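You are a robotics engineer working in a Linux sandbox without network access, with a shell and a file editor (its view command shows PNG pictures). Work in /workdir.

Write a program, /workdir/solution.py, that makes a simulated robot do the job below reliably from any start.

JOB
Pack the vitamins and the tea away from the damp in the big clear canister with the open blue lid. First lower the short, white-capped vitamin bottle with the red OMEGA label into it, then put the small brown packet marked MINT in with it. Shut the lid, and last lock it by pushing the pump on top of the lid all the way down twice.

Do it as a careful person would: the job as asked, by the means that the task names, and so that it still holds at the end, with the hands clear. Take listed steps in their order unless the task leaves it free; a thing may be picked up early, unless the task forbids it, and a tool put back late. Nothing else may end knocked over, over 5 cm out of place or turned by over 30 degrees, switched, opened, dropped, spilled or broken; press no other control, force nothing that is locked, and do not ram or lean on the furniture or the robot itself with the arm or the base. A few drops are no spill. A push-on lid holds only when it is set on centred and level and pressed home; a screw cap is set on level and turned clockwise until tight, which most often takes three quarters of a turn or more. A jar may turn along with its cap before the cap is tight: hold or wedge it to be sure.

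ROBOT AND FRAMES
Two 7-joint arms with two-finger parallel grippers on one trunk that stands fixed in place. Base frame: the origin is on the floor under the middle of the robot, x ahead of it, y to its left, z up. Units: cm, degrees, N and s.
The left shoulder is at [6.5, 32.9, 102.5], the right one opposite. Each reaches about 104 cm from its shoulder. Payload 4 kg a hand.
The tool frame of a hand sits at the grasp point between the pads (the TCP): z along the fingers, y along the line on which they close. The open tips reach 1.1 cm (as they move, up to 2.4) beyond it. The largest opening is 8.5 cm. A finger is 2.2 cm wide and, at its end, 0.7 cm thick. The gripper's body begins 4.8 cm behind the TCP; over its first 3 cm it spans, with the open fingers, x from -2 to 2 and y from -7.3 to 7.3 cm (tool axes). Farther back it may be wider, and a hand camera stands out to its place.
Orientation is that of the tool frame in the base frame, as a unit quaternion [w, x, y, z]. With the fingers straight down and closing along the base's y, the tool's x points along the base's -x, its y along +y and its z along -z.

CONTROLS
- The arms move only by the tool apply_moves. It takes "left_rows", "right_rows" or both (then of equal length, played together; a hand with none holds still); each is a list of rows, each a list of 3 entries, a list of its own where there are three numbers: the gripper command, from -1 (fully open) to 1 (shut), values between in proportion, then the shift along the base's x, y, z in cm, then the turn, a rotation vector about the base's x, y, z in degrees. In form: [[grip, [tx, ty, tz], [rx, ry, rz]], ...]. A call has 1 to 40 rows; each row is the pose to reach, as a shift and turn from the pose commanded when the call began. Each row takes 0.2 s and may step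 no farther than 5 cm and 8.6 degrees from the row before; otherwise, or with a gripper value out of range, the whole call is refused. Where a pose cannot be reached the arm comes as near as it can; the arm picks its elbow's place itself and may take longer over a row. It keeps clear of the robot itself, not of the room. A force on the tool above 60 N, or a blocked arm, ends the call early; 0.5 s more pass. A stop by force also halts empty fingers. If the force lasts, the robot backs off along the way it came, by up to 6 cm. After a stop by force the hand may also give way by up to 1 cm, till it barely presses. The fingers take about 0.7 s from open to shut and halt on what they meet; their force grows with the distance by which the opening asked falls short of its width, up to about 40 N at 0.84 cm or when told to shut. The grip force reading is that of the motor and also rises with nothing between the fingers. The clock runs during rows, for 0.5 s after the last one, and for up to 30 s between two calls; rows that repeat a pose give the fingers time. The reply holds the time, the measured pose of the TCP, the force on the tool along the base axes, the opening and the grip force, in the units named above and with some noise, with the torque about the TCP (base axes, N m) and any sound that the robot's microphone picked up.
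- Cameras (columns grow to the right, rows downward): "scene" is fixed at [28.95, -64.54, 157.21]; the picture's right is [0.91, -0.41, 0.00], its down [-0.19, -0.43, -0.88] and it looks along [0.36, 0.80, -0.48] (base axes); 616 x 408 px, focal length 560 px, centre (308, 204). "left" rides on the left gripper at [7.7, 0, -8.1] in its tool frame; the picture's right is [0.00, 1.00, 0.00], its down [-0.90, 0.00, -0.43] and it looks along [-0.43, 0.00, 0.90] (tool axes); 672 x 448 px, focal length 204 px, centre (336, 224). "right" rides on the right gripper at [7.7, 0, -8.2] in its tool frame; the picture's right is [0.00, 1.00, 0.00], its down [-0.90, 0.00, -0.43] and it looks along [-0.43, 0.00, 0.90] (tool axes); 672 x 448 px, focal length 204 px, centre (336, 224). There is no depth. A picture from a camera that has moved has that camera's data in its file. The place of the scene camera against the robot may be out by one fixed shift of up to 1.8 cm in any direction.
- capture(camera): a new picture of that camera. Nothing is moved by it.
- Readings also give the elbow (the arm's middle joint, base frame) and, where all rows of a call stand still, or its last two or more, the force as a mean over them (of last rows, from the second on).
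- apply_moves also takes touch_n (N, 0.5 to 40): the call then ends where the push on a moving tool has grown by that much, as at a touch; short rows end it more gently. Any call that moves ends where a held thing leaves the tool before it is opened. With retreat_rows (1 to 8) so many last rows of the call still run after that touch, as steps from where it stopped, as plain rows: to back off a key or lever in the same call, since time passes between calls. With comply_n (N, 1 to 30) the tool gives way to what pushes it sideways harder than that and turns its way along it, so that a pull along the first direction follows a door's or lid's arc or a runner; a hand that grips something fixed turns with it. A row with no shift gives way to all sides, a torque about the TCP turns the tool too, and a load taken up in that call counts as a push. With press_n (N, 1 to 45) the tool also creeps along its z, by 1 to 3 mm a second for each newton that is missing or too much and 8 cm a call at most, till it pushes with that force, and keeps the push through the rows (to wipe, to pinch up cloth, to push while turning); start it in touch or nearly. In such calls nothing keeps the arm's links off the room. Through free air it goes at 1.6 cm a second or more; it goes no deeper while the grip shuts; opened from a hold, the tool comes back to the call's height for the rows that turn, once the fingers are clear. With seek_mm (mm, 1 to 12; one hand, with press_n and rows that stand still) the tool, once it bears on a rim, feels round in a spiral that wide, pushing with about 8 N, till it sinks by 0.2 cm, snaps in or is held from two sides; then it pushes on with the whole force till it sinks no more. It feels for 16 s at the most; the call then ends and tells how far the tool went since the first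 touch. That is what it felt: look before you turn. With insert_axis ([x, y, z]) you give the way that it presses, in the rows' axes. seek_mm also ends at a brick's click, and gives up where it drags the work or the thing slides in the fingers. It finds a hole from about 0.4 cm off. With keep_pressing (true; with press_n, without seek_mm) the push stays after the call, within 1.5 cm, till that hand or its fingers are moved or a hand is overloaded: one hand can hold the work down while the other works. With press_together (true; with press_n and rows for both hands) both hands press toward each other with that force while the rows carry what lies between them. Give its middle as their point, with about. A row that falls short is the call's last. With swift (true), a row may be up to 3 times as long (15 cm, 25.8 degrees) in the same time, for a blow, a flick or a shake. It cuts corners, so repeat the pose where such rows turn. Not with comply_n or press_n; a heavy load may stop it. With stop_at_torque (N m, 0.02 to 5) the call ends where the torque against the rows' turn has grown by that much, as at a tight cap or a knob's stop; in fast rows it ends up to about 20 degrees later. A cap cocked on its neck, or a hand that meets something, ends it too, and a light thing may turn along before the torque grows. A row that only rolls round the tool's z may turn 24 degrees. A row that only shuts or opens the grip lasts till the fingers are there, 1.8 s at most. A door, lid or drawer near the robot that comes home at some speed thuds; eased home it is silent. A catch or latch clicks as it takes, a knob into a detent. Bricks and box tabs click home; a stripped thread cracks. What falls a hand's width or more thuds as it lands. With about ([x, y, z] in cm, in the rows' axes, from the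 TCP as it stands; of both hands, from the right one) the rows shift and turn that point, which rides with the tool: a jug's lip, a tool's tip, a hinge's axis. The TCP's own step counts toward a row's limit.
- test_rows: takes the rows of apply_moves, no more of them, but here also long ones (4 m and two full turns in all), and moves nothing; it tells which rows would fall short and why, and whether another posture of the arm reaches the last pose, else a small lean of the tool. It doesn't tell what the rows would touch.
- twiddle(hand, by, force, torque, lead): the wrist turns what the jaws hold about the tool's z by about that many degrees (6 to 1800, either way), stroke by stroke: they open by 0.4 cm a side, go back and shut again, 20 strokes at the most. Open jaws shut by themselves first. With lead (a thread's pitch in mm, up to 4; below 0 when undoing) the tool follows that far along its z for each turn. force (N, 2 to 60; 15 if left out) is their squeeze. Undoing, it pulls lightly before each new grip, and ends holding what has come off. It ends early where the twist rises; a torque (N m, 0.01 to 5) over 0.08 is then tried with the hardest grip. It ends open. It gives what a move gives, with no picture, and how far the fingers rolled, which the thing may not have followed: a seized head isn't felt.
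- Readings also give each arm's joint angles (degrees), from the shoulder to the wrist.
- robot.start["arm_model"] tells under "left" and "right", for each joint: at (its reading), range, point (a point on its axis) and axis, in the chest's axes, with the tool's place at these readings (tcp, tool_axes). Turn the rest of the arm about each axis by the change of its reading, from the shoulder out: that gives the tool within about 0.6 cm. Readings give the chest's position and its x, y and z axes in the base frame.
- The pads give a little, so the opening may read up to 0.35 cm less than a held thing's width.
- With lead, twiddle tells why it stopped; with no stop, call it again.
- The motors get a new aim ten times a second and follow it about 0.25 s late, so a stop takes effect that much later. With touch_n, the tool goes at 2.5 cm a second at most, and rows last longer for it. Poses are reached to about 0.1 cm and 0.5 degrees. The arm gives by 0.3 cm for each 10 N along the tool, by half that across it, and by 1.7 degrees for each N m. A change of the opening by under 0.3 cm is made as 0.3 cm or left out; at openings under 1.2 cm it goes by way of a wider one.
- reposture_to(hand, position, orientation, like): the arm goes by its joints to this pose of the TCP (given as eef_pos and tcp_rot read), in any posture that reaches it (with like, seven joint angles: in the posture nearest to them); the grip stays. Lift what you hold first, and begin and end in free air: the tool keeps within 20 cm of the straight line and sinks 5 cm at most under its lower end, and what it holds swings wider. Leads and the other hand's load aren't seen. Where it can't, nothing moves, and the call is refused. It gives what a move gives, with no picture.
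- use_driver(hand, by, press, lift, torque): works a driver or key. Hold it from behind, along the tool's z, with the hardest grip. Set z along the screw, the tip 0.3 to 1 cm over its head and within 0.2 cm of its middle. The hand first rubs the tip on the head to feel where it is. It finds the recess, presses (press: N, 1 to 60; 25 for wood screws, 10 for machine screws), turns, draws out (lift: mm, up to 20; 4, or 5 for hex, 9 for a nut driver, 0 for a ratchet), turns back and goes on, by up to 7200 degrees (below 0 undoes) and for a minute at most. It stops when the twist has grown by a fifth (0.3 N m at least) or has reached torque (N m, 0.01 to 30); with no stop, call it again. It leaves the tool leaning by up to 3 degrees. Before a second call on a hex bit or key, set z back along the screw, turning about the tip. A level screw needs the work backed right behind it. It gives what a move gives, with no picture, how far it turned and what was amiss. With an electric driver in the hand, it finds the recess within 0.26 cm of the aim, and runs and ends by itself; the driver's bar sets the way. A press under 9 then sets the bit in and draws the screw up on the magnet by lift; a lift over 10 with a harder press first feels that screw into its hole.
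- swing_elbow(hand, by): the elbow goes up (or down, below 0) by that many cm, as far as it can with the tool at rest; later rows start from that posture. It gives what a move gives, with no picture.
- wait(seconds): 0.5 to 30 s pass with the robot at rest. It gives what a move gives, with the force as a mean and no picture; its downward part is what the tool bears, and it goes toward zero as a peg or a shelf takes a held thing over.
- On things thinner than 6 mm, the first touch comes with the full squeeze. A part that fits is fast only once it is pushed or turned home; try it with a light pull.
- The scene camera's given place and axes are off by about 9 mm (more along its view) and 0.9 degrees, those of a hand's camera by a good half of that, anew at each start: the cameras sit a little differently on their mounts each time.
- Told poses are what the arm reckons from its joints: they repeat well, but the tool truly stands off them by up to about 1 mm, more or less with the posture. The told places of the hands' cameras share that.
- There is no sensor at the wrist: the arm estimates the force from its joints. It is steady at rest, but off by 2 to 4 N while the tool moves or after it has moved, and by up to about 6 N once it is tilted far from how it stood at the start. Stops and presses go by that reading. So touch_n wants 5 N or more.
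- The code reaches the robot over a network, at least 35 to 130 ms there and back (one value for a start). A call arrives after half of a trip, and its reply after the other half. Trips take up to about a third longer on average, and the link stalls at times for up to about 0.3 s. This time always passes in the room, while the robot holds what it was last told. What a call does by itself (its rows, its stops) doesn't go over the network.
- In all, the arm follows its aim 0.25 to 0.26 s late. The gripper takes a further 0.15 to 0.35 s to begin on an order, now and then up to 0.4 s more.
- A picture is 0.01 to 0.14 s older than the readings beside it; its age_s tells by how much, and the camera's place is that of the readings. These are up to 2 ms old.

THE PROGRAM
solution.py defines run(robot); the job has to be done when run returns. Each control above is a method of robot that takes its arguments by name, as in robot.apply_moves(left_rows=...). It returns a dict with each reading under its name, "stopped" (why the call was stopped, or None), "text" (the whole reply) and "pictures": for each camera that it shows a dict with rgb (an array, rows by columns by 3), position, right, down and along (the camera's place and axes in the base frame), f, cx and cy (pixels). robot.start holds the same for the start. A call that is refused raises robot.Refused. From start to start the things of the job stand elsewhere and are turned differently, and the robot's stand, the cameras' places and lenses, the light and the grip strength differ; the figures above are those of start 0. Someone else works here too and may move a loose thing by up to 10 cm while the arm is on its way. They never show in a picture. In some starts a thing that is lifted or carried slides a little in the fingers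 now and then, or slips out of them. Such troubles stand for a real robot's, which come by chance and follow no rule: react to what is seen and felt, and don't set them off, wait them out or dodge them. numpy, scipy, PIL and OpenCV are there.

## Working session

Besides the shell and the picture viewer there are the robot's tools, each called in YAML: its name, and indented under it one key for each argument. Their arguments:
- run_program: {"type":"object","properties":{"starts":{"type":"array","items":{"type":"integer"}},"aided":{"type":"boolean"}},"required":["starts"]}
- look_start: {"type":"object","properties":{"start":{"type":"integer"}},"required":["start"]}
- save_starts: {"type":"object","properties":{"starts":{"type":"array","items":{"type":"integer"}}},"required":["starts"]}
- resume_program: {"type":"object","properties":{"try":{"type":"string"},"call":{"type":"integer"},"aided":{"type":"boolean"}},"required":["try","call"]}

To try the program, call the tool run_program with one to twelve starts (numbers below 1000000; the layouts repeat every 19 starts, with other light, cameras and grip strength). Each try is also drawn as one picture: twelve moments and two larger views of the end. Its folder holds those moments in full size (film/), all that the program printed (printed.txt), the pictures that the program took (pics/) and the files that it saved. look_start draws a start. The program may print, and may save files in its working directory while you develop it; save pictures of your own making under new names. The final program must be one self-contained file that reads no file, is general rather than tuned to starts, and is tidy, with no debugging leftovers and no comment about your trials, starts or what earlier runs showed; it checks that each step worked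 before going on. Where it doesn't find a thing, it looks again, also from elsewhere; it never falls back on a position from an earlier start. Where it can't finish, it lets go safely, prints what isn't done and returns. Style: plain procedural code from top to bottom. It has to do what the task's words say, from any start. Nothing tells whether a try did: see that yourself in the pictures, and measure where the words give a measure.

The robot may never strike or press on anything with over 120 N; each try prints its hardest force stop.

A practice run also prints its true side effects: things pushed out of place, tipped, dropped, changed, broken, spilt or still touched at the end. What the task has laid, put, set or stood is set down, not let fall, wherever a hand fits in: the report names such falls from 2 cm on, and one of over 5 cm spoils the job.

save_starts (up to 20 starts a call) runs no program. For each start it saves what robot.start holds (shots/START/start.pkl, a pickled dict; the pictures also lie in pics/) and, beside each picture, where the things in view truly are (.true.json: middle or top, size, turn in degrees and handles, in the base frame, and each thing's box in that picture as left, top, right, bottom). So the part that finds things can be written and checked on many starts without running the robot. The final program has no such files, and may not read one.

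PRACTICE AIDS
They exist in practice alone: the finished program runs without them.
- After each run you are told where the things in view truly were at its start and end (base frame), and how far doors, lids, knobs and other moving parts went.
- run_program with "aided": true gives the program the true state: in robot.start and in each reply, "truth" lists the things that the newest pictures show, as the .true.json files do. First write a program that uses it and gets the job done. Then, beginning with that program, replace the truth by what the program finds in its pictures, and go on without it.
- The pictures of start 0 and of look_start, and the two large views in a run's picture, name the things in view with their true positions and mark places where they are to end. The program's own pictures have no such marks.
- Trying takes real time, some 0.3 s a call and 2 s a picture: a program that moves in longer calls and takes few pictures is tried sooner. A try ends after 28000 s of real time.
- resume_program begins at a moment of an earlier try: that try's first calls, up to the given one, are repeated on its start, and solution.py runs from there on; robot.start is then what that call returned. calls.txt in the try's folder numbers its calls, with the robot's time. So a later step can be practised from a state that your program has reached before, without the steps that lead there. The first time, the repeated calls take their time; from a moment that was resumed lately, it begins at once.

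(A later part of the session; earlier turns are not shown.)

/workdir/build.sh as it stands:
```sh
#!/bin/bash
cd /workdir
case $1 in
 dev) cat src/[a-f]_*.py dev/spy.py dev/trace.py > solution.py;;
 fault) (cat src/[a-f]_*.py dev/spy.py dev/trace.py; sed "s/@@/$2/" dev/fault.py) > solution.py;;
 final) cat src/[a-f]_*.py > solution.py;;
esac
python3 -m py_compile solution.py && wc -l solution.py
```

run_program:
  starts: [113,114,115,116,117,118,119,120,121,122]

```text
start 113: the program ran to its end; ended at 181 s after 78 calls; force stops 0; side effects: none; picture: runs/024_start113/film.png
truly, at the start (base frame, cm): vitamin bottle middle [70.9, 4.8, 96.2], turned -19.0 degrees; vacuum canister top [64.5, -8.0, 91.5], turned -90.0 degrees; mint packet middle [59.1, 10.7, 92.2], turned -120.0 degrees; vacuum canister lid middle [74.5, -8.0, 111.5], turned to 100.0 degrees (shut 0.0, open 100.0); vacuum canister pump middle [81.6, -8.0, 110.0], slid to -0.0 (shut 0.0, open 2.5); fridge magnet middle [54.1, 50.5, 105.0], turned -90.0 degrees; vitamin bottle middle [60.2, 30.5, 97.5], turned -40.0 degrees; throat spray bottle middle [61.5, 25.0, 98.2], turned -40.0 degrees; fridge magnet middle [54.1, 58.6, 105.0], turned -90.0 degrees; fridge magnet middle [54.1, 48.8, 89.0], turned -90.0 degrees; vitamin bottle middle [64.0, 18.5, 97.7], turned -40.0 degrees; fridge magnet middle [54.1, 63.3, 113.8], turned -90.0 degrees; fridge magnet middle [54.1, 60.4, 97.0], turned -90.0 degrees; hob power key middle [65.1, -39.8, 91.6], slid to -0.0 (shut 0.0, open 0.2); fridge magnet middle [54.1, 55.8, 89.9], turned -90.0 degrees; hob minus key middle [65.1, -43.8, 91.6], slid to -0.0 (shut 0.0, open 0.2)
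truly, at the end (base frame, cm): vitamin bottle middle [64.6, -4.2, 96.6], turned 47.0 degrees; mint packet middle [64.6, -10.5, 92.6], turned 90.0 degrees; vacuum canister lid middle [64.2, -8.0, 103.1], turned to -0.0 degrees (shut 0.0, open 100.0); vacuum canister pump middle [64.5, -8.0, 110.3], slid to -0.0 (shut 0.0, open 2.5); vacuum canister air release key middle [64.5, -12.5, 103.6], slid to -0.0 (shut 0.0, open 0.2); fridge magnet middle [54.1, 56.1, 115.4], turned -90.0 degrees; fridge magnet middle [54.1, 53.0, 120.6], turned -90.0 degrees; fridge magnet middle [54.1, 59.9, 121.2], turned -90.0 degrees; fridge magnet middle [54.1, 50.5, 105.0], turned -90.0 degrees; fridge magnet middle [54.1, 63.3, 113.8], turned -90.0 degrees; fridge magnet middle [54.1, 58.6, 105.0], turned -90.0 degrees; fridge magnet middle [54.1, 65.1, 121.1], turned -90.0 degrees; fridge magnet middle [54.1, 65.4, 105.0], turned -90.0 degrees; fridge magnet middle [54.1, 69.9, 113.1], turned -90.0 degrees; vacuum canister middle [65.3, -8.0, 96.9], turned -90.0 degrees; fridge magnet middle [54.1, 70.9, 120.3], turned -90.0 degrees
truly, parts that move: vacuum canister lid turns from 0 (shut) to 100 (open) degrees: 100 at the start, -0 to 100 on the way, -0 at the end; vacuum canister pump slides from 0 (shut) to 25 (open) mm: -0 at the start, -0 to 25 on the way, -0 at the end; hob power key slides from 0 (shut) to 2 (open) mm: -0 at the start, -0 to -0 on the way, -0 at the end; hob minus key slides from 0 (shut) to 2 (open) mm: -0 at the start, -0 to -0 on the way, -0 at the end; fridge door turns from 0 (shut) to 112 (open) degrees: 0 at the start, 0 to 0 on the way, 0 at the end; hob plus key slides from 0 (shut) to 2 (open) mm: -0 at the start, -0 to -0 on the way, -0 at the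 end; soda maker seal slides from 0 (shut) to 12 (open) mm: 0 at the start, 0 to 0 on the way, 0 at the end; corner unit drawer slides from 0 (shut) to 450 (open) mm: 0 at the start, 0 to 0 on the way, 0 at the end
Done: both things are packed, the lid is shut and the pump went down twice.

start 114: the program ran to its end; ended at 326 s after 208 calls; force stops 0; side effects: none; picture: runs/024_start114/film.png
truly, at the start (base frame, cm): vitamin bottle middle [76.8, 20.9, 96.2], turned 94.0 degrees; vacuum canister top [64.5, -3.0, 91.5], turned -90.0 degrees; mint packet middle [65.3, 10.1, 92.2], turned -19.0 degrees; vacuum canister lid middle [74.5, -3.0, 111.5], turned to 100.0 degrees (shut 0.0, open 100.0); vacuum canister pump middle [81.6, -3.0, 110.0], slid to -0.0 (shut 0.0, open 2.5); vitamin bottle middle [60.2, 35.5, 97.5], turned -40.0 degrees; throat spray bottle middle [61.5, 30.0, 98.2], turned -40.0 degrees; fridge magnet middle [54.1, 55.5, 105.0], turned -90.0 degrees; fridge magnet middle [54.1, 58.0, 120.6], turned -90.0 degrees; vitamin bottle middle [64.0, 23.5, 97.7], turned -40.0 degrees; fridge magnet middle [54.1, 61.1, 115.4], turned -90.0 degrees; hob power key middle [65.1, -34.8, 91.6], slid to -0.0 (shut 0.0, open 0.2); fridge magnet middle [54.1, 63.6, 105.0], turned -90.0 degrees; hob minus key middle [65.1, -38.8, 91.6], slid to -0.0 (shut 0.0, open 0.2); fridge magnet middle [54.1, 53.8, 89.0], turned -90.0 degrees; hob plus key middle [65.1, -42.8, 91.6], slid to -0.0 (shut 0.0, open 0.2)
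truly, at the end (base frame, cm): vitamin bottle middle [64.6, 0.8, 96.6], turned 149.0 degrees; vacuum canister top [64.5, -3.0, 91.5], turned -90.0 degrees; mint packet middle [73.1, 7.7, 92.2], turned -19.0 degrees; vacuum canister lid middle [74.5, -3.0, 111.5], turned to 100.0 degrees (shut 0.0, open 100.0); vacuum canister pump middle [81.6, -3.0, 110.0], slid to -0.0 (shut 0.0, open 2.5); fridge magnet middle [54.1, 58.0, 120.6], turned -90.0 degrees; fridge magnet middle [54.1, 61.1, 115.4], turned -90.0 degrees; fridge magnet middle [54.1, 55.5, 105.0], turned -90.0 degrees; fridge magnet middle [54.1, 64.9, 121.2], turned -90.0 degrees; fridge magnet middle [54.1, 63.6, 105.0], turned -90.0 degrees; fridge magnet middle [54.1, 68.3, 113.8], turned -90.0 degrees; fridge magnet middle [54.1, 70.1, 121.1], turned -90.0 degrees; vacuum canister middle [65.3, -3.0, 96.9], turned -90.0 degrees; fridge magnet middle [54.1, 70.4, 105.0], turned -90.0 degrees; fridge magnet middle [54.1, 65.4, 97.0], turned -90.0 degrees; fridge magnet middle [54.1, 74.9, 113.1], turned -90.0 degrees
truly, parts that move: vacuum canister lid turns from 0 (shut) to 100 (open) degrees: 100 at the start, 100 to 100 on the way, 100 at the end; vacuum canister pump slides from 0 (shut) to 25 (open) mm: -0 at the start, -0 to -0 on the way, -0 at the end; hob power key slides from 0 (shut) to 2 (open) mm: -0 at the start, -0 to -0 on the way, -0 at the end; hob minus key slides from 0 (shut) to 2 (open) mm: -0 at the start, -0 to -0 on the way, -0 at the end; hob plus key slides from 0 (shut) to 2 (open) mm: -0 at the start, -0 to -0 on the way, -0 at the end; hob one zone key slides from 0 (shut) to 2 (open) mm: -0 at the start, -0 to -0 on the way, -0 at the end; soda maker seal slides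 from 0 (shut) to 12 (open) mm: 0 at the start, 0 to 0 on the way, 0 at the end; corner unit drawer slides from 0 (shut) to 450 (open) mm: 0 at the start, 0 to 0 on the way, 0 at the end
Stopped because the packet could not be brought into the canister. Not done: put the packet in, shut the lid, push the pump down twice.

start 115: the program ran to its end; ended at 173 s after 75 calls; force stops 0; side effects: none; picture: runs/024_start115/film.png
truly, at the start (base frame, cm): vitamin bottle middle [78.8, 12.2, 96.2], turned -40.0 degrees; vacuum canister top [64.5, -8.0, 91.5], turned -90.0 degrees; mint packet middle [63.4, 5.0, 92.2], turned -106.0 degrees; vacuum canister lid middle [74.5, -8.0, 111.5], turned to 100.0 degrees (shut 0.0, open 100.0); vacuum canister pump middle [81.6, -8.0, 110.0], slid to -0.0 (shut 0.0, open 2.5); fridge magnet middle [54.1, 50.5, 105.0], turned -90.0 degrees; fridge magnet middle [54.1, 53.0, 120.6], turned -90.0 degrees; vitamin bottle middle [60.2, 30.5, 97.5], turned -40.0 degrees; fridge magnet middle [54.1, 56.1, 115.4], turned -90.0 degrees; throat spray bottle middle [61.5, 25.0, 98.2], turned -40.0 degrees; fridge magnet middle [54.1, 58.6, 105.0], turned -90.0 degrees; fridge magnet middle [54.1, 59.9, 121.2], turned -90.0 degrees; fridge magnet middle [54.1, 48.8, 89.0], turned -90.0 degrees; vitamin bottle middle [64.0, 18.5, 97.7], turned -40.0 degrees; fridge magnet middle [54.1, 63.3, 113.8], turned -90.0 degrees; fridge magnet middle [54.1, 60.4, 97.0], turned -90.0 degrees
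truly, at the end (base frame, cm): vitamin bottle middle [64.5, -3.9, 96.6], turned 30.0 degrees; vacuum canister top [64.5, -8.0, 91.5], turned -90.0 degrees; mint packet middle [64.6, -9.2, 92.6], turned 180.0 degrees; vacuum canister lid middle [64.2, -8.0, 103.1], turned to -0.0 degrees (shut 0.0, open 100.0); vacuum canister pump middle [64.5, -8.0, 110.3], slid to -0.0 (shut 0.0, open 2.5); vacuum canister air release key middle [64.5, -12.5, 103.6], slid to -0.0 (shut 0.0, open 0.2); fridge magnet middle [54.1, 56.1, 115.4], turned -90.0 degrees; fridge magnet middle [54.1, 53.0, 120.6], turned -90.0 degrees; fridge magnet middle [54.1, 59.9, 121.2], turned -90.0 degrees; fridge magnet middle [54.1, 50.5, 105.0], turned -90.0 degrees; fridge magnet middle [54.1, 63.3, 113.8], turned -90.0 degrees; fridge magnet middle [54.1, 58.6, 105.0], turned -90.0 degrees; fridge magnet middle [54.1, 65.1, 121.1], turned -90.0 degrees; fridge magnet middle [54.1, 65.4, 105.0], turned -90.0 degrees; fridge magnet middle [54.1, 69.9, 113.1], turned -90.0 degrees; vacuum canister middle [65.3, -8.0, 96.9], turned -90.0 degrees
truly, parts that move: vacuum canister lid turns from 0 (shut) to 100 (open) degrees: 100 at the start, -0 to 100 on the way, -0 at the end; vacuum canister pump slides from 0 (shut) to 25 (open) mm: -0 at the start, -0 to 25 on the way, -0 at the end; hob power key slides from 0 (shut) to 2 (open) mm: -0 at the start, -0 to -0 on the way, -0 at the end; hob minus key slides from 0 (shut) to 2 (open) mm: -0 at the start, -0 to -0 on the way, -0 at the end; hob plus key slides from 0 (shut) to 2 (open) mm: -0 at the start, -0 to -0 on the way, -0 at the end; fridge door turns from 0 (shut) to 112 (open) degrees: 0 at the start, 0 to 0 on the way, 0 at the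 end; soda maker seal slides from 0 (shut) to 12 (open) mm: 0 at the start, 0 to 0 on the way, 0 at the end; corner unit drawer slides from 0 (shut) to 450 (open) mm: 0 at the start, 0 to 0 on the way, 0 at the end
Done: both things are packed, the lid is shut and the pump went down twice.

start 116: the program ran to its end; ended at 226 s after 108 calls; force stops 0; side effects: none; picture: runs/024_start116/film.png
truly, at the start (base frame, cm): vitamin bottle middle [73.8, 17.2, 96.2], turned -40.0 degrees; vacuum canister top [59.5, -3.0, 91.5], turned -90.0 degrees; mint packet middle [59.4, 10.2, 92.2], turned -9.0 degrees; vacuum canister lid middle [69.5, -3.0, 111.5], turned to 100.0 degrees (shut 0.0, open 100.0); vacuum canister pump middle [76.6, -3.0, 110.0], slid to -0.0 (shut 0.0, open 2.5); vitamin bottle middle [55.2, 35.5, 97.5], turned -40.0 degrees; throat spray bottle middle [56.5, 30.0, 98.2], turned -40.0 degrees; fridge magnet middle [49.1, 55.5, 105.0], turned -90.0 degrees; fridge magnet middle [49.1, 58.0, 120.6], turned -90.0 degrees; vitamin bottle middle [59.0, 23.5, 97.7], turned -40.0 degrees; fridge magnet middle [49.1, 61.1, 115.4], turned -90.0 degrees; hob power key middle [60.1, -34.8, 91.6], slid to -0.0 (shut 0.0, open 0.2); hob minus key middle [60.1, -38.8, 91.6], slid to -0.0 (shut 0.0, open 0.2); hob plus key middle [60.1, -42.8, 91.6], slid to -0.0 (shut 0.0, open 0.2); fridge magnet middle [49.1, 63.6, 105.0], turned -90.0 degrees; fridge magnet middle [49.1, 53.8, 89.0], turned -90.0 degrees
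truly, at the end (base frame, cm): vitamin bottle middle [59.4, 1.2, 96.6], turned 27.0 degrees; vacuum canister top [59.5, -3.0, 91.5], turned -90.0 degrees; mint packet middle [59.4, -6.4, 92.6], turned 90.0 degrees; vacuum canister lid middle [59.2, -3.0, 103.1], turned to -0.0 degrees (shut 0.0, open 100.0); vacuum canister pump middle [59.5, -3.0, 110.3], slid to -0.0 (shut 0.0, open 2.5); vacuum canister air release key middle [59.5, -7.5, 103.6], slid to -0.0 (shut 0.0, open 0.2); fridge magnet middle [49.1, 58.0, 120.6], turned -90.0 degrees; fridge magnet middle [49.1, 61.1, 115.4], turned -90.0 degrees; fridge magnet middle [49.1, 55.5, 105.0], turned -90.0 degrees; fridge magnet middle [49.1, 64.9, 121.2], turned -90.0 degrees; fridge magnet middle [49.1, 63.6, 105.0], turned -90.0 degrees; fridge magnet middle [49.1, 68.3, 113.8], turned -90.0 degrees; fridge magnet middle [49.1, 70.1, 121.1], turned -90.0 degrees; vacuum canister middle [60.3, -3.0, 96.9], turned -90.0 degrees; fridge magnet middle [49.1, 70.4, 105.0], turned -90.0 degrees; fridge magnet middle [49.1, 65.4, 97.0], turned -90.0 degrees
truly, parts that move: vacuum canister lid turns from 0 (shut) to 100 (open) degrees: 100 at the start, -0 to 100 on the way, -0 at the end; vacuum canister pump slides from 0 (shut) to 25 (open) mm: -0 at the start, -0 to 25 on the way, -0 at the end; hob power key slides from 0 (shut) to 2 (open) mm: -0 at the start, -0 to -0 on the way, -0 at the end; hob minus key slides from 0 (shut) to 2 (open) mm: -0 at the start, -0 to -0 on the way, -0 at the end; hob plus key slides from 0 (shut) to 2 (open) mm: -0 at the start, -0 to -0 on the way, -0 at the end; soda maker seal slides from 0 (shut) to 12 (open) mm: 0 at the start, 0 to 0 on the way, 0 at the end;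 corner unit drawer slides from 0 (shut) to 450 (open) mm: 0 at the start, 0 to 0 on the way, 0 at the end; vacuum canister air release key slides from 0 (shut) to 2 (open) mm: -0 at the start, -0 to -0 on the way, -0 at the end
Done: both things are packed, the lid is shut and the pump went down twice.

start 117: the program ran to its end; ended at 169 s after 73 calls; force stops 0; side effects: none; picture: runs/024_start117/film.png
truly, at the start (base frame, cm): vitamin bottle middle [73.8, 17.2, 96.2], turned -40.0 degrees; vacuum canister top [59.5, -3.0, 91.5], turned -90.0 degrees; mint packet middle [61.1, 10.0, 92.2], turned -103.0 degrees; vacuum canister lid middle [69.5, -3.0, 111.5], turned to 100.0 degrees (shut 0.0, open 100.0); vacuum canister pump middle [76.6, -3.0, 110.0], slid to -0.0 (shut 0.0, open 2.5); vitamin bottle middle [55.2, 35.5, 97.5], turned -40.0 degrees; throat spray bottle middle [56.5, 30.0, 98.2], turned -40.0 degrees; fridge magnet middle [49.1, 55.5, 105.0], turned -90.0 degrees; vitamin bottle middle [59.0, 23.5, 97.7], turned -40.0 degrees; fridge magnet middle [49.1, 61.1, 115.4], turned -90.0 degrees; hob power key middle [60.1, -34.8, 91.6], slid to -0.0 (shut 0.0, open 0.2); hob minus key middle [60.1, -38.8, 91.6], slid to -0.0 (shut 0.0, open 0.2); hob plus key middle [60.1, -42.8, 91.6], slid to -0.0 (shut 0.0, open 0.2); fridge magnet middle [49.1, 63.6, 105.0], turned -90.0 degrees; fridge magnet middle [49.1, 53.8, 89.0], turned -90.0 degrees; vitamin bottle middle [62.8, 18.5, 96.5], turned -40.0 degrees
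truly, at the end (base frame, cm): vitamin bottle middle [59.4, 0.8, 96.6], turned 35.0 degrees; mint packet middle [59.7, -4.4, 94.0], turned -177.0 degrees; vacuum canister lid middle [59.2, -3.0, 103.1], turned to -0.0 degrees (shut 0.0, open 100.0); vacuum canister pump middle [59.5, -3.0, 110.3], slid to -0.0 (shut 0.0, open 2.5); vacuum canister air release key middle [59.5, -7.5, 103.6], slid to -0.0 (shut 0.0, open 0.2); fridge magnet middle [49.1, 61.1, 115.4], turned -90.0 degrees; fridge magnet middle [49.1, 55.5, 105.0], turned -90.0 degrees; fridge magnet middle [49.1, 63.6, 105.0], turned -90.0 degrees; vacuum canister middle [60.3, -3.0, 96.9], turned -90.0 degrees; fridge magnet middle [49.1, 70.4, 105.0], turned -90.0 degrees; fridge magnet middle [49.1, 65.4, 97.0], turned -90.0 degrees; fridge door middle [52.6, 71.6, 125.2], turned to 0.0 degrees (shut 0.0, open 112.0); fridge magnet middle [49.1, 53.8, 89.0], turned -90.0 degrees; fridge magnet middle [49.1, 60.8, 89.9], turned -90.0 degrees; fridge magnet middle [49.1, 74.2, 97.1], turned -90.0 degrees; vitamin bottle middle [55.2, 35.5, 97.5], turned -40.0 degrees
truly, parts that move: vacuum canister lid turns from 0 (shut) to 100 (open) degrees: 100 at the start, -0 to 100 on the way, -0 at the end; vacuum canister pump slides from 0 (shut) to 25 (open) mm: -0 at the start, -0 to 25 on the way, -0 at the end; hob power key slides from 0 (shut) to 2 (open) mm: -0 at the start, -0 to -0 on the way, -0 at the end; hob minus key slides from 0 (shut) to 2 (open) mm: -0 at the start, -0 to -0 on the way, -0 at the end; hob plus key slides from 0 (shut) to 2 (open) mm: -0 at the start, -0 to -0 on the way, -0 at the end; fridge door turns from 0 (shut) to 112 (open) degrees: 0 at the start, 0 to 0 on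 the way, 0 at the end; corner unit drawer slides from 0 (shut) to 450 (open) mm: 0 at the start, 0 to 0 on the way, 0 at the end; soda maker seal slides from 0 (shut) to 12 (open) mm: 0 at the start, 0 to 0 on the way, 0 at the end
Done: both things are packed, the lid is shut and the pump went down twice.

start 118: the program ran to its end; ended at 185 s after 79 calls; force stops 0; side effects: none; picture: runs/024_start118/film.png
truly, at the start (base frame, cm): vitamin bottle middle [68.8, 12.2, 96.2], turned -40.0 degrees; vacuum canister top [54.5, -8.0, 91.5], turned -90.0 degrees; mint packet middle [48.3, 7.2, 92.2], turned 29.0 degrees; vacuum canister lid middle [64.5, -8.0, 111.5], turned to 100.0 degrees (shut 0.0, open 100.0); vacuum canister pump middle [71.6, -8.0, 110.0], slid to -0.0 (shut 0.0, open 2.5); fridge magnet middle [44.1, 50.5, 105.0], turned -90.0 degrees; vitamin bottle middle [50.2, 30.5, 97.5], turned -40.0 degrees; throat spray bottle middle [51.5, 25.0, 98.2], turned -40.0 degrees; fridge magnet middle [44.1, 56.1, 115.4], turned -90.0 degrees; vitamin bottle middle [54.0, 18.5, 97.7], turned -40.0 degrees; fridge magnet middle [44.1, 58.6, 105.0], turned -90.0 degrees; hob power key middle [55.1, -39.8, 91.6], slid to -0.0 (shut 0.0, open 0.2); fridge magnet middle [44.1, 48.8, 89.0], turned -90.0 degrees; hob minus key middle [55.1, -43.8, 91.6], slid to -0.0 (shut 0.0, open 0.2); fridge magnet middle [44.1, 60.4, 97.0], turned -90.0 degrees; fridge magnet middle [44.1, 55.8, 89.9], turned -90.0 degrees
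truly, at the end (base frame, cm): vitamin bottle middle [54.4, -3.9, 96.6], turned 55.0 degrees; vacuum canister top [54.5, -8.0, 91.5], turned -90.0 degrees; mint packet middle [54.6, -10.5, 92.6], turned -85.0 degrees; vacuum canister lid middle [54.2, -8.0, 103.1], turned to -0.0 degrees (shut 0.0, open 100.0); vacuum canister pump middle [54.5, -8.0, 110.3], slid to -0.0 (shut 0.0, open 2.5); fridge magnet middle [44.1, 56.1, 115.4], turned -90.0 degrees; vacuum canister air release key middle [54.5, -12.5, 103.6], slid to -0.0 (shut 0.0, open 0.2); fridge magnet middle [44.1, 50.5, 105.0], turned -90.0 degrees; fridge magnet middle [44.1, 58.6, 105.0], turned -90.0 degrees; fridge magnet middle [44.1, 65.4, 105.0], turned -90.0 degrees; fridge magnet middle [44.1, 60.4, 97.0], turned -90.0 degrees; vacuum canister middle [55.3, -8.0, 96.9], turned -90.0 degrees; fridge door middle [47.6, 66.6, 125.2], turned to 0.0 degrees (shut 0.0, open 112.0); fridge magnet middle [44.1, 69.2, 97.1], turned -90.0 degrees; fridge magnet middle [44.1, 55.8, 89.9], turned -90.0 degrees; fridge magnet middle [44.1, 48.8, 89.0], turned -90.0 degrees
truly, parts that move: vacuum canister lid turns from 0 (shut) to 100 (open) degrees: 100 at the start, -0 to 100 on the way, -0 at the end; vacuum canister pump slides from 0 (shut) to 25 (open) mm: -0 at the start, -0 to 25 on the way, -0 at the end; hob power key slides from 0 (shut) to 2 (open) mm: -0 at the start, -0 to -0 on the way, -0 at the end; hob minus key slides from 0 (shut) to 2 (open) mm: -0 at the start, -0 to -0 on the way, -0 at the end; fridge door turns from 0 (shut) to 112 (open) degrees: 0 at the start, 0 to 0 on the way, 0 at the end; hob one zone key slides from 0 (shut) to 2 (open) mm: -0 at the start, -0 to -0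 on the way, -0 at the end; vacuum canister air release key slides from 0 (shut) to 2 (open) mm: -0 at the start, -0 to -0 on the way, -0 at the end; soda maker seal slides from 0 (shut) to 12 (open) mm: 0 at the start, 0 to 0 on the way, 0 at the end
Done: both things are packed, the lid is shut and the pump went down twice.

start 119: the program ran to its end; ended at 174 s after 76 calls; force stops 0; side effects: none; picture: runs/024_start119/film.png
truly, at the start (base frame, cm): vitamin bottle middle [78.8, 17.2, 96.2], turned -40.0 degrees; vacuum canister top [64.5, -3.0, 91.5], turned -90.0 degrees; mint packet middle [58.4, 14.2, 92.2], turned 173.0 degrees; vacuum canister lid middle [74.5, -3.0, 111.5], turned to 100.0 degrees (shut 0.0, open 100.0); vacuum canister pump middle [81.6, -3.0, 110.0], slid to -0.0 (shut 0.0, open 2.5); vitamin bottle middle [60.2, 35.5, 97.5], turned -40.0 degrees; throat spray bottle middle [61.5, 30.0, 98.2], turned -40.0 degrees; fridge magnet middle [54.1, 55.5, 105.0], turned -90.0 degrees; vitamin bottle middle [64.0, 23.5, 97.7], turned -40.0 degrees; hob power key middle [65.1, -34.8, 91.6], slid to -0.0 (shut 0.0, open 0.2); fridge magnet middle [54.1, 63.6, 105.0], turned -90.0 degrees; hob minus key middle [65.1, -38.8, 91.6], slid to -0.0 (shut 0.0, open 0.2); fridge magnet middle [54.1, 53.8, 89.0], turned -90.0 degrees; hob plus key middle [65.1, -42.8, 91.6], slid to -0.0 (shut 0.0, open 0.2); vitamin bottle middle [67.8, 18.5, 96.5], turned -40.0 degrees; hob one zone key middle [65.1, -48.8, 91.6], slid to -0.0 (shut 0.0, open 0.2)
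truly, at the end (base frame, cm): vitamin bottle middle [64.4, 1.1, 96.6], turned 26.0 degrees; vacuum canister top [64.5, -3.0, 91.5], turned -90.0 degrees; mint packet middle [64.5, -4.9, 92.6], turned 93.0 degrees; vacuum canister lid middle [64.2, -3.0, 103.1], turned to -0.0 degrees (shut 0.0, open 100.0); vacuum canister pump middle [64.5, -3.0, 110.3], slid to -0.0 (shut 0.0, open 2.5); vacuum canister air release key middle [64.5, -7.5, 103.6], slid to -0.0 (shut 0.0, open 0.2); fridge magnet middle [54.1, 61.1, 115.4], turned -90.0 degrees; fridge magnet middle [54.1, 55.5, 105.0], turned -90.0 degrees; fridge magnet middle [54.1, 63.6, 105.0], turned -90.0 degrees; vacuum canister middle [65.3, -3.0, 96.9], turned -90.0 degrees; fridge magnet middle [54.1, 70.4, 105.0], turned -90.0 degrees; fridge magnet middle [54.1, 65.4, 97.0], turned -90.0 degrees; fridge door middle [57.6, 71.6, 125.2], turned to 0.0 degrees (shut 0.0, open 112.0); fridge magnet middle [54.1, 53.8, 89.0], turned -90.0 degrees; fridge magnet middle [54.1, 60.8, 89.9], turned -90.0 degrees; fridge magnet middle [54.1, 74.2, 97.1], turned -90.0 degrees
truly, parts that move: vacuum canister lid turns from 0 (shut) to 100 (open) degrees: 100 at the start, -0 to 100 on the way, -0 at the end; vacuum canister pump slides from 0 (shut) to 25 (open) mm: -0 at the start, -0 to 25 on the way, -0 at the end; hob power key slides from 0 (shut) to 2 (open) mm: -0 at the start, -0 to -0 on the way, -0 at the end; hob minus key slides from 0 (shut) to 2 (open) mm: -0 at the start, -0 to -0 on the way, -0 at the end; hob plus key slides from 0 (shut) to 2 (open) mm: -0 at the start, -0 to -0 on the way, -0 at the end; hob one zone key slides from 0 (shut) to 2 (open) mm: -0 at the start, -0 to -0 on the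 way, -0 at the end; fridge door turns from 0 (shut) to 112 (open) degrees: 0 at the start, 0 to 0 on the way, 0 at the end; soda maker seal slides from 0 (shut) to 12 (open) mm: 0 at the start, 0 to 0 on the way, 0 at the end
Done: both things are packed, the lid is shut and the pump went down twice.

start 120: the program ran to its end; ended at 229 s after 109 calls; force stops 0; side effects: none; picture: runs/024_start120/film.png
truly, at the start (base frame, cm): vitamin bottle middle [71.5, 17.0, 96.2], turned -29.0 degrees; vacuum canister top [59.5, -8.0, 91.5], turned -90.0 degrees; mint packet middle [56.0, 6.0, 92.2], turned -90.0 degrees; vacuum canister lid middle [69.5, -8.0, 111.5], turned to 100.0 degrees (shut 0.0, open 100.0); vacuum canister pump middle [76.6, -8.0, 110.0], slid to -0.0 (shut 0.0, open 2.5); fridge magnet middle [49.1, 50.5, 105.0], turned -90.0 degrees; vitamin bottle middle [55.2, 30.5, 97.5], turned -40.0 degrees; fridge magnet middle [49.1, 53.0, 120.6], turned -90.0 degrees; throat spray bottle middle [56.5, 25.0, 98.2], turned -40.0 degrees; fridge magnet middle [49.1, 56.1, 115.4], turned -90.0 degrees; fridge magnet middle [49.1, 58.6, 105.0], turned -90.0 degrees; vitamin bottle middle [59.0, 18.5, 97.7], turned -40.0 degrees; fridge magnet middle [49.1, 48.8, 89.0], turned -90.0 degrees; hob power key middle [60.1, -39.8, 91.6], slid to -0.0 (shut 0.0, open 0.2); hob minus key middle [60.1, -43.8, 91.6], slid to -0.0 (shut 0.0, open 0.2); fridge magnet middle [49.1, 60.4, 97.0], turned -90.0 degrees
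truly, at the end (base frame, cm): vitamin bottle middle [59.6, -4.2, 96.6], turned 13.0 degrees; vacuum canister top [59.5, -8.0, 91.5], turned -90.0 degrees; mint packet middle [59.6, -9.6, 92.6], turned -180.0 degrees; vacuum canister lid middle [59.2, -8.0, 103.1], turned to -0.0 degrees (shut 0.0, open 100.0); vacuum canister pump middle [59.5, -8.0, 110.3], slid to -0.0 (shut 0.0, open 2.5); fridge magnet middle [49.1, 56.1, 115.4], turned -90.0 degrees; fridge magnet middle [49.1, 53.0, 120.6], turned -90.0 degrees; vacuum canister air release key middle [59.5, -12.5, 103.6], slid to -0.0 (shut 0.0, open 0.2); fridge magnet middle [49.1, 50.5, 105.0], turned -90.0 degrees; fridge magnet middle [49.1, 58.6, 105.0], turned -90.0 degrees; fridge magnet middle [49.1, 65.4, 105.0], turned -90.0 degrees; vacuum canister middle [60.3, -8.0, 96.9], turned -90.0 degrees; fridge magnet middle [49.1, 60.4, 97.0], turned -90.0 degrees; fridge door middle [52.6, 66.6, 125.2], turned to 0.0 degrees (shut 0.0, open 112.0); magnetic planner middle [49.3, 62.0, 137.0], turned -90.0 degrees; fridge magnet middle [49.1, 69.2, 97.1], turned -90.0 degrees
truly, parts that move: vacuum canister lid turns from 0 (shut) to 100 (open) degrees: 100 at the start, -0 to 100 on the way, -0 at the end; vacuum canister pump slides from 0 (shut) to 25 (open) mm: -0 at the start, -0 to 25 on the way, -0 at the end; hob power key slides from 0 (shut) to 2 (open) mm: -0 at the start, -0 to -0 on the way, -0 at the end; hob minus key slides from 0 (shut) to 2 (open) mm: -0 at the start, -0 to -0 on the way, -0 at the end; hob plus key slides from 0 (shut) to 2 (open) mm: -0 at the start, -0 to -0 on the way, -0 at the end; fridge door turns from 0 (shut) to 112 (open) degrees: 0 at the start, 0 to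 0 on the way, 0 at the end; soda maker seal slides from 0 (shut) to 12 (open) mm: 0 at the start, 0 to 0 on the way, 0 at the end; corner unit drawer slides from 0 (shut) to 450 (open) mm: 0 at the start, 0 to 0 on the way, 0 at the end
Done: both things are packed, the lid is shut and the pump went down twice.

start 121: the program ran to its end; ended at 176 s after 78 calls; force stops 0; side effects: none; picture: runs/024_start121/film.png
truly, at the start (base frame, cm): vitamin bottle middle [73.8, 12.2, 96.2], turned -40.0 degrees; vacuum canister top [59.5, -8.0, 91.5], turned -90.0 degrees; mint packet middle [58.2, 4.6, 92.2], turned -38.0 degrees; vacuum canister lid middle [69.5, -8.0, 111.5], turned to 100.0 degrees (shut 0.0, open 100.0); vacuum canister pump middle [76.6, -8.0, 110.0], slid to -0.0 (shut 0.0, open 2.5); fridge magnet middle [49.1, 50.5, 105.0], turned -90.0 degrees; vitamin bottle middle [55.2, 30.5, 97.5], turned -40.0 degrees; fridge magnet middle [49.1, 56.1, 115.4], turned -90.0 degrees; throat spray bottle middle [56.5, 25.0, 98.2], turned -40.0 degrees; fridge magnet middle [49.1, 58.6, 105.0], turned -90.0 degrees; vitamin bottle middle [59.0, 18.5, 97.7], turned -40.0 degrees; fridge magnet middle [49.1, 48.8, 89.0], turned -90.0 degrees; hob power key middle [60.1, -39.8, 91.6], slid to -0.0 (shut 0.0, open 0.2); hob minus key middle [60.1, -43.8, 91.6], slid to -0.0 (shut 0.0, open 0.2); fridge magnet middle [49.1, 60.4, 97.0], turned -90.0 degrees; fridge magnet middle [49.1, 55.8, 89.9], turned -90.0 degrees
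truly, at the end (base frame, cm): vitamin bottle middle [59.5, -4.0, 96.6], turned 27.0 degrees; vacuum canister top [59.5, -8.0, 91.5], turned -90.0 degrees; mint packet middle [59.4, -9.7, 92.6], turned -89.0 degrees; vacuum canister lid middle [59.2, -8.0, 103.1], turned to -0.0 degrees (shut 0.0, open 100.0); vacuum canister pump middle [59.5, -8.0, 110.3], slid to -0.0 (shut 0.0, open 2.5); fridge magnet middle [49.1, 56.1, 115.4], turned -90.0 degrees; vacuum canister air release key middle [59.5, -12.5, 103.6], slid to -0.0 (shut 0.0, open 0.2); fridge magnet middle [49.1, 50.5, 105.0], turned -90.0 degrees; fridge magnet middle [49.1, 58.6, 105.0], turned -90.0 degrees; fridge magnet middle [49.1, 65.4, 105.0], turned -90.0 degrees; vacuum canister middle [60.3, -8.0, 96.9], turned -90.0 degrees; fridge magnet middle [49.1, 60.4, 97.0], turned -90.0 degrees; fridge door middle [52.6, 66.6, 125.2], turned to 0.0 degrees (shut 0.0, open 112.0); fridge magnet middle [49.1, 69.2, 97.1], turned -90.0 degrees; fridge magnet middle [49.1, 55.8, 89.9], turned -90.0 degrees; fridge magnet middle [49.1, 48.8, 89.0], turned -90.0 degrees
truly, parts that move: vacuum canister lid turns from 0 (shut) to 100 (open) degrees: 100 at the start, -0 to 100 on the way, -0 at the end; vacuum canister pump slides from 0 (shut) to 25 (open) mm: -0 at the start, -0 to 25 on the way, -0 at the end; hob power key slides from 0 (shut) to 2 (open) mm: -0 at the start, -0 to -0 on the way, -0 at the end; hob minus key slides from 0 (shut) to 2 (open) mm: -0 at the start, -0 to -0 on the way, -0 at the end; fridge door turns from 0 (shut) to 112 (open) degrees: 0 at the start, 0 to 0 on the way, 0 at the end; soda maker seal slides from 0 (shut) to 12 (open) mm: 0 at the start, 0 to 0 on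 the way, 0 at the end; soda maker button slides from 0 (shut) to 8 (open) mm: -0 at the start, -0 to -0 on the way, -0 at the end; corner unit drawer slides from 0 (shut) to 450 (open) mm: 0 at the start, 0 to 0 on the way, 0 at the end
Done: both things are packed, the lid is shut and the pump went down twice.

start 122: the program ran to its end; ended at 175 s after 76 calls; force stops 0; side effects: none; picture: runs/024_start122/film.png
truly, at the start (base frame, cm): vitamin bottle middle [73.8, 12.2, 96.2], turned -40.0 degrees; vacuum canister top [59.5, -8.0, 91.5], turned -90.0 degrees; mint packet middle [60.2, 5.1, 92.2], turned 157.0 degrees; vacuum canister lid middle [69.5, -8.0, 111.5], turned to 100.0 degrees (shut 0.0, open 100.0); vacuum canister pump middle [76.6, -8.0, 110.0], slid to -0.0 (shut 0.0, open 2.5); fridge magnet middle [49.1, 50.5, 105.0], turned -90.0 degrees; vitamin bottle middle [55.2, 30.5, 97.5], turned -40.0 degrees; fridge magnet middle [49.1, 56.1, 115.4], turned -90.0 degrees; throat spray bottle middle [56.5, 25.0, 98.2], turned -40.0 degrees; fridge magnet middle [49.1, 58.6, 105.0], turned -90.0 degrees; vitamin bottle middle [59.0, 18.5, 97.7], turned -40.0 degrees; fridge magnet middle [49.1, 48.8, 89.0], turned -90.0 degrees; hob power key middle [60.1, -39.8, 91.6], slid to -0.0 (shut 0.0, open 0.2); hob minus key middle [60.1, -43.8, 91.6], slid to -0.0 (shut 0.0, open 0.2); fridge magnet middle [49.1, 60.4, 97.0], turned -90.0 degrees; fridge magnet middle [49.1, 55.8, 89.9], turned -90.0 degrees
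truly, at the end (base frame, cm): vitamin bottle middle [59.7, -4.3, 96.6], turned 30.0 degrees; vacuum canister top [59.5, -8.0, 91.5], turned -90.0 degrees; mint packet middle [59.5, -10.1, 92.6], turned 91.0 degrees; vacuum canister lid middle [59.2, -8.0, 103.1], turned to -0.0 degrees (shut 0.0, open 100.0); vacuum canister pump middle [59.5, -8.0, 110.3], slid to -0.0 (shut 0.0, open 2.5); fridge magnet middle [49.1, 56.1, 115.4], turned -90.0 degrees; vacuum canister air release key middle [59.5, -12.5, 103.6], slid to -0.0 (shut 0.0, open 0.2); fridge magnet middle [49.1, 50.5, 105.0], turned -90.0 degrees; fridge magnet middle [49.1, 58.6, 105.0], turned -90.0 degrees; fridge magnet middle [49.1, 65.4, 105.0], turned -90.0 degrees; vacuum canister middle [60.3, -8.0, 96.9], turned -90.0 degrees; fridge magnet middle [49.1, 60.4, 97.0], turned -90.0 degrees; fridge door middle [52.6, 66.6, 125.2], turned to 0.0 degrees (shut 0.0, open 112.0); fridge magnet middle [49.1, 69.2, 97.1], turned -90.0 degrees; fridge magnet middle [49.1, 55.8, 89.9], turned -90.0 degrees; fridge magnet middle [49.1, 48.8, 89.0], turned -90.0 degrees
truly, parts that move: vacuum canister lid turns from 0 (shut) to 100 (open) degrees: 100 at the start, -0 to 100 on the way, -0 at the end; vacuum canister pump slides from 0 (shut) to 25 (open) mm: -0 at the start, -0 to 25 on the way, -0 at the end; hob power key slides from 0 (shut) to 2 (open) mm: -0 at the start, -0 to -0 on the way, -0 at the end; hob minus key slides from 0 (shut) to 2 (open) mm: -0 at the start, -0 to -0 on the way, -0 at the end; fridge door turns from 0 (shut) to 112 (open) degrees: 0 at the start, 0 to 0 on the way, 0 at the end; soda maker seal slides from 0 (shut) to 12 (open) mm: 0 at the start, 0 to 0 on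 the way, 0 at the end; corner unit drawer slides from 0 (shut) to 450 (open) mm: 0 at the start, 0 to 0 on the way, 0 at the end; vacuum canister air release key slides from 0 (shut) to 2 (open) mm: -0 at the start, -0 to -0 on the way, -0 at the end
Done: both things are packed, the lid is shut and the pump went down twice.
```

View /workdir/runs/024_start114/film.png

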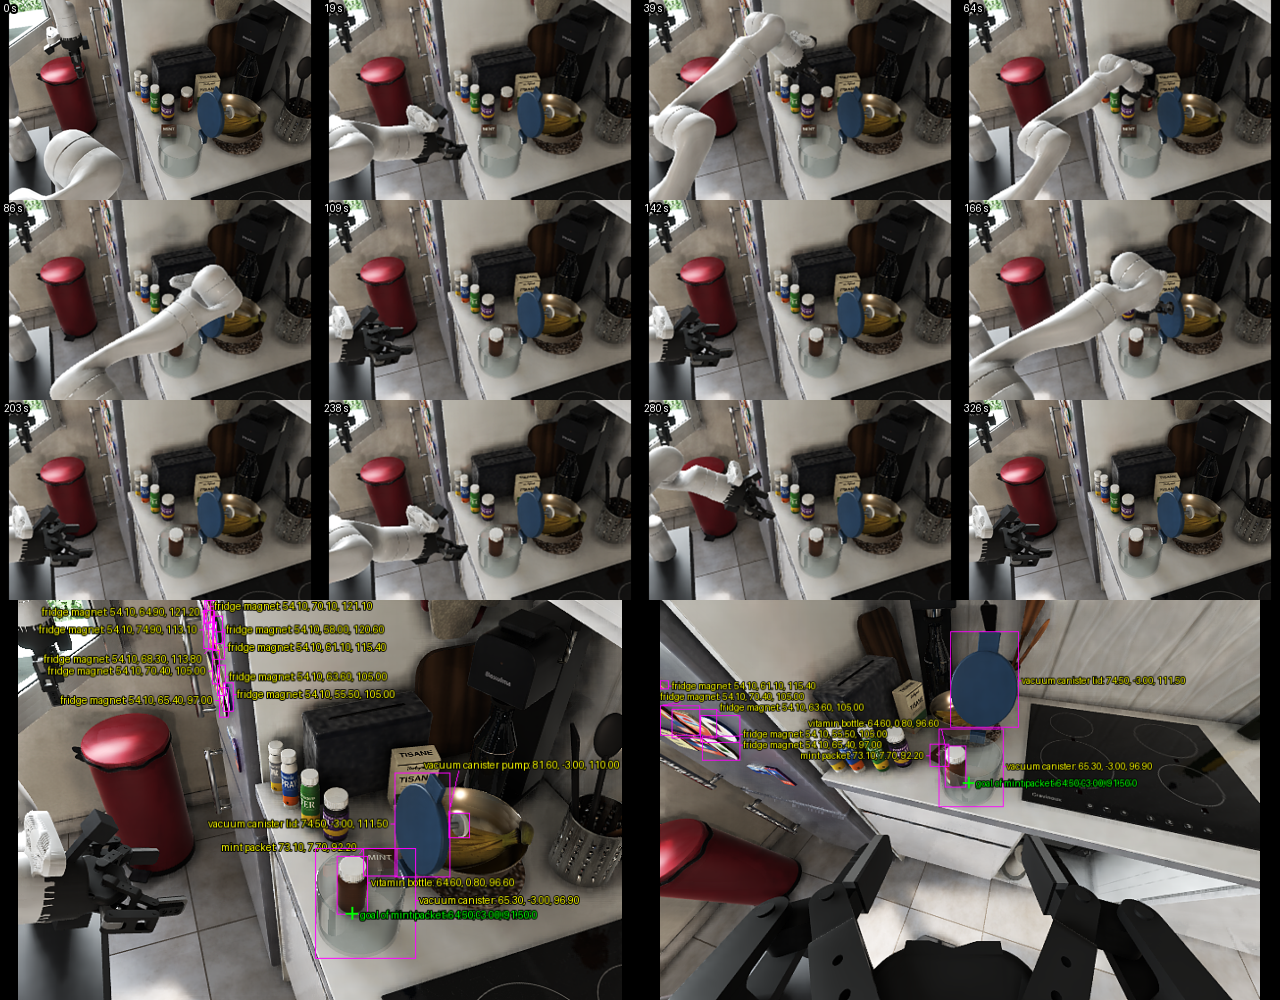

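```bash
cd /workdir && cp solution.py final_v1.py && ls runs/024_start114 runs/024_start114/pics | head -120 && cut -c1-110 runs/024_start114/calls.txt | sed -n 25,90p; cat dev/spy.py dev/trace.py dev/lg.sh
```

```text
runs/024_start114:
calls.txt
film
film.png
pics
printed.txt
solution.py

runs/024_start114/pics:
000_left.json
000_left.png
000_right.json
000_right.png
000_scene.json
000_scene.png
007_right.json
007_right.png
011_right.json
011_right.png
014_right.json
014_right.png
017_right.json
017_right.png
019_right.json
019_right.png
021_right.json
021_right.png
024_right.json
024_right.png
026_right.json
026_right.png
029_right.json
029_right.png
031_right.json
031_right.png
033_right.json
033_right.png
036_right.json
036_right.png
038_right.json
038_right.png
041_right.json
041_right.png
049_right.json
049_right.png
056_right.json
056_right.png
060_right.json
060_right.png
071_right.json
071_right.png
073_right.json
073_right.png
077_right.json
077_right.png
079_right.json
079_right.png
081_right.json
081_right.png
084_right.json
084_right.png
086_right.json
086_right.png
088_right.json
088_right.png
091_right.json
091_right.png
093_right.json
093_right.png
096_right.json
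096_right.png
099_right.json
099_right.png
102_right.json
102_right.png
105_right.json
105_right.png
107_right.json
107_right.png
110_right.json
110_right.png
112_right.json
112_right.png
114_right.json
114_right.png
116_right.json
116_right.png
119_right.json
119_right.png
121_right.json
121_right.png
125_right.json
125_right.png
128_right.json
128_right.png
130_right.json
130_right.png
132_right.json
132_right.png
135_right.json
135_right.png
137_right.json
137_right.png
139_right.json
139_right.png
141_right.json
141_right.png
143_right.json
143_right.png
146_right.json
146_right.png
149_right.json
149_right.png
152_right.json
152_right.png
154_right.json
154_right.png
157_right.json
157_right.png
159_right.json
25 41.0 s capture
26 43.6 s apply_moves
27 43.6 s capture
28 45.5 s apply_moves
29 45.5 s capture
30 47.5 s apply_moves
31 47.6 s capture
32 58.7 s apply_moves
33 58.7 s capture
34 60.3 s apply_moves
35 63.9 s apply_moves
36 65.6 s apply_moves
37 67.0 s apply_moves
38 73.6 s apply_moves
39 73.7 s capture
40 74.8 s apply_moves
41 81.1 s apply_moves
42 82.7 s apply_moves
43 86.4 s apply_moves
44 86.4 s capture
45 88.2 s swing_elbow
46 94.4 s apply_moves
47 94.5 s capture
48 96.1 s apply_moves
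49 99.4 s apply_moves
50 101.2 s apply_moves
51 102.9 s apply_moves
52 105.1 s apply_moves
53 108.8 s reposture_to
54 109.8 s apply_moves
55 111.3 s apply_moves
56 111.3 s capture
57 113.7 s apply_moves
58 113.7 s capture
59 117.2 s reposture_to
60 118.1 s apply_moves
61 118.1 s capture
62 121.1 s apply_moves
63 121.2 s capture
64 123.0 s apply_moves
65 123.0 s capture
66 125.8 s apply_moves
67 125.8 s capture
68 127.8 s apply_moves
69 127.8 s capture
70 130.6 s apply_moves
71 130.6 s capture
72 132.6 s apply_moves
73 132.7 s capture
74 134.7 s apply_moves
75 134.7 s capture
76 141.7 s apply_moves
77 141.8 s capture
78 144.9 s reposture_to
79 145.9 s apply_moves
80 146.0 s capture
81 148.2 s reposture_to
82 149.2 s apply_moves
83 149.2 s capture
84 152.2 s apply_moves
85 152.2 s capture
86 154.0 s apply_moves
87 154.1 s capture
88 157.1 s apply_moves
89 157.1 s capture
90 159.1 s apply_moves

# ---- spy
DEBUG = True
_tp = take_picture
class _Cam:
    def __init__(s, r): s.r = r
    def capture(s, camera):
        s.out = s.r.capture(camera=camera); return s.out
def take_picture(job):
    r = job['robot']; c = job['robot'] = _Cam(r)
    try: v = _tp(job)
    finally: job['robot'] = r
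    pic = dict(c.out['pictures']['right'])
    pic.update(truth=c.out.get('truth'), pose=tool_pose(job), width=opening_now(job), cam='right', tag='/'.join(STACK), held=job['grip'] and (job['grip']['name'], job['grip']['held']),
               state={k: job[k] for k in ('canister', 'opening', 'bottle', 'packet', 'mount')})
    SHOTS.append(pic); log('    picture', len(SHOTS) - 1)
    return v

# ---- tracing
import pickle as _pk, time as _tm, traceback as _tb
np.set_printoptions(precision=2, suppress=True, linewidth=250)
SHOTS = []; STACK = []
def log(*a): print(*a, file=open('log.txt', 'a'))
def _ang(R): return 'y%.0f t%.0f' % (bearing(R[:,0]), np.degrees(np.arccos(np.clip(-R[2,2],-1,1))))
_play = play
def play(job, poses, **o):
    out = _play(job, poses, **o); r = job['reading']; p = tool_pose(job)
    extra = [l for l in r['text'].split('\n') if not l.startswith(('left', 'right_', 'right jo', 'chest', 't:', 'stopped'))]
    tr = [(t['name'][-6:], t.get('now', t.get('centre')), t.get('tilt','')) for t in r.get('truth') or [] if t['name'] in ('mint packet','vacuum canister lid','vacuum canister pump') or t.get('size',[0])[-1]==10.5]
    log('%6.1f' % r['t'], '/'.join(STACK[-2:]), out, len(poses), p[0], _ang(p[1]), 'err %.2f' % np.linalg.norm(p[0]-poses[-1][0]), 'F', r['right_ft_force'], 'w', r['right_width'], r['right_finger_force'], 'q', np.round(r['right_joint angles']).astype(int), r['stopped'] or '', extra or '', tr or '')
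    return out
def _wrap(name, show=None):
    if name not in globals(): return
    f = globals()[name]
    def g(*a, **k):
        STACK.append(name); t = _tm.process_time()
        try: out = f(*a, **k)
        finally: STACK.pop()
        if show: log('   ', name, '%.1fs' % (_tm.process_time()-t), show(out, *a))
        return out
    globals()[name] = g
for _n in ('shut_lid','pump','set_fingers','park_arms','travel','locate_canister','withdraw'): _wrap(_n)
def _p(p): return p and (p[0].round(2).tolist(), round(bearing(p[1][:,0])), round(float(p[1][2,2]),2))
_wrap('survey', lambda o, job, *a: [_p(job[k]) for k in ('canister','bottle','packet')] + [round(job['opening'],1), job['mount'].round(2)])
_wrap('still_there', lambda o, job, name, v: (name, o, _p(job[name])))
_wrap('fit_canister', lambda o, views, *a: (_p(o[0]), round(o[1],1), o[2]))
for _n in ('pick_up','lower_in','swing_lid','press_pump','area_inside','canister_still_there'): _wrap(_n, lambda o, *a: o)
_wrap('choose_grip', lambda g, *a: g and (g['name'], _ang(g['pose'][1]), g['kind'], 'room %.2f' % g['room']))
_wrap('find_thing', lambda o, job, v, name: (name, _p(o)))
_wrap('best_way_down', None)
_cl = check_load
def check_load(job, view):
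    a = job['grip']['held']; _cl(job, view); b = job['grip']['held']
    if a is not b: log('    LOAD MOVED', a[0], b[0], np.degrees(Rotation.from_matrix(b[1] @ a[1].T).as_rotvec()))
_wrap('go_by_joints', lambda o, job, g: (o, 't%.1f' % job['reading']['t'], np.round(job['reading']['right_joint angles']).astype(int), np.round(elbow_up_joints([g])[0]).astype(int)))
_wrap('put_back', lambda o, *a: o)
_wrap('plan_route', lambda w, *a: w and len(w))
_re = raise_elbow
def raise_elbow(job):
    r = job['reading']; _re(job); q = job['reading']
    if q is not r: log('    swing', r['right_elbow'], q['right_elbow'], np.round(q['right_joint angles']).astype(int), '%.1fs' % (q['t']-r['t']), np.array(q['right_eef_pos'])-r['right_eef_pos'])
_run = run
def run(robot):
    try: _run(robot)
    except Exception: log(_tb.format_exc()); raise
    finally: _pk.dump(SHOTS, open('shots.pkl', 'wb'))
#!/bin/bash
# brief log
grep -v -e 'plan_route 0.[0-9]s [0-9]' -e '/travel done' -e ' swing ' -e '  picture' -e 'park_arms' -e 'go_by_joints 0.0s (True' -e fit_canister -e 'find_thing' -e 'locate_canister/set_f' runs/$1/log.txt | sed -E 's/np.float64//g; s/ q \[[^]]*\]//; s/stopped in row//; s/\(right hand\): the force on the tool changed.*//; s/ +/ /g' | cut -c1-${2:-140}
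```

```bash
cd /workdir && ./build.sh dev
```

```text
1388 solution.py
```

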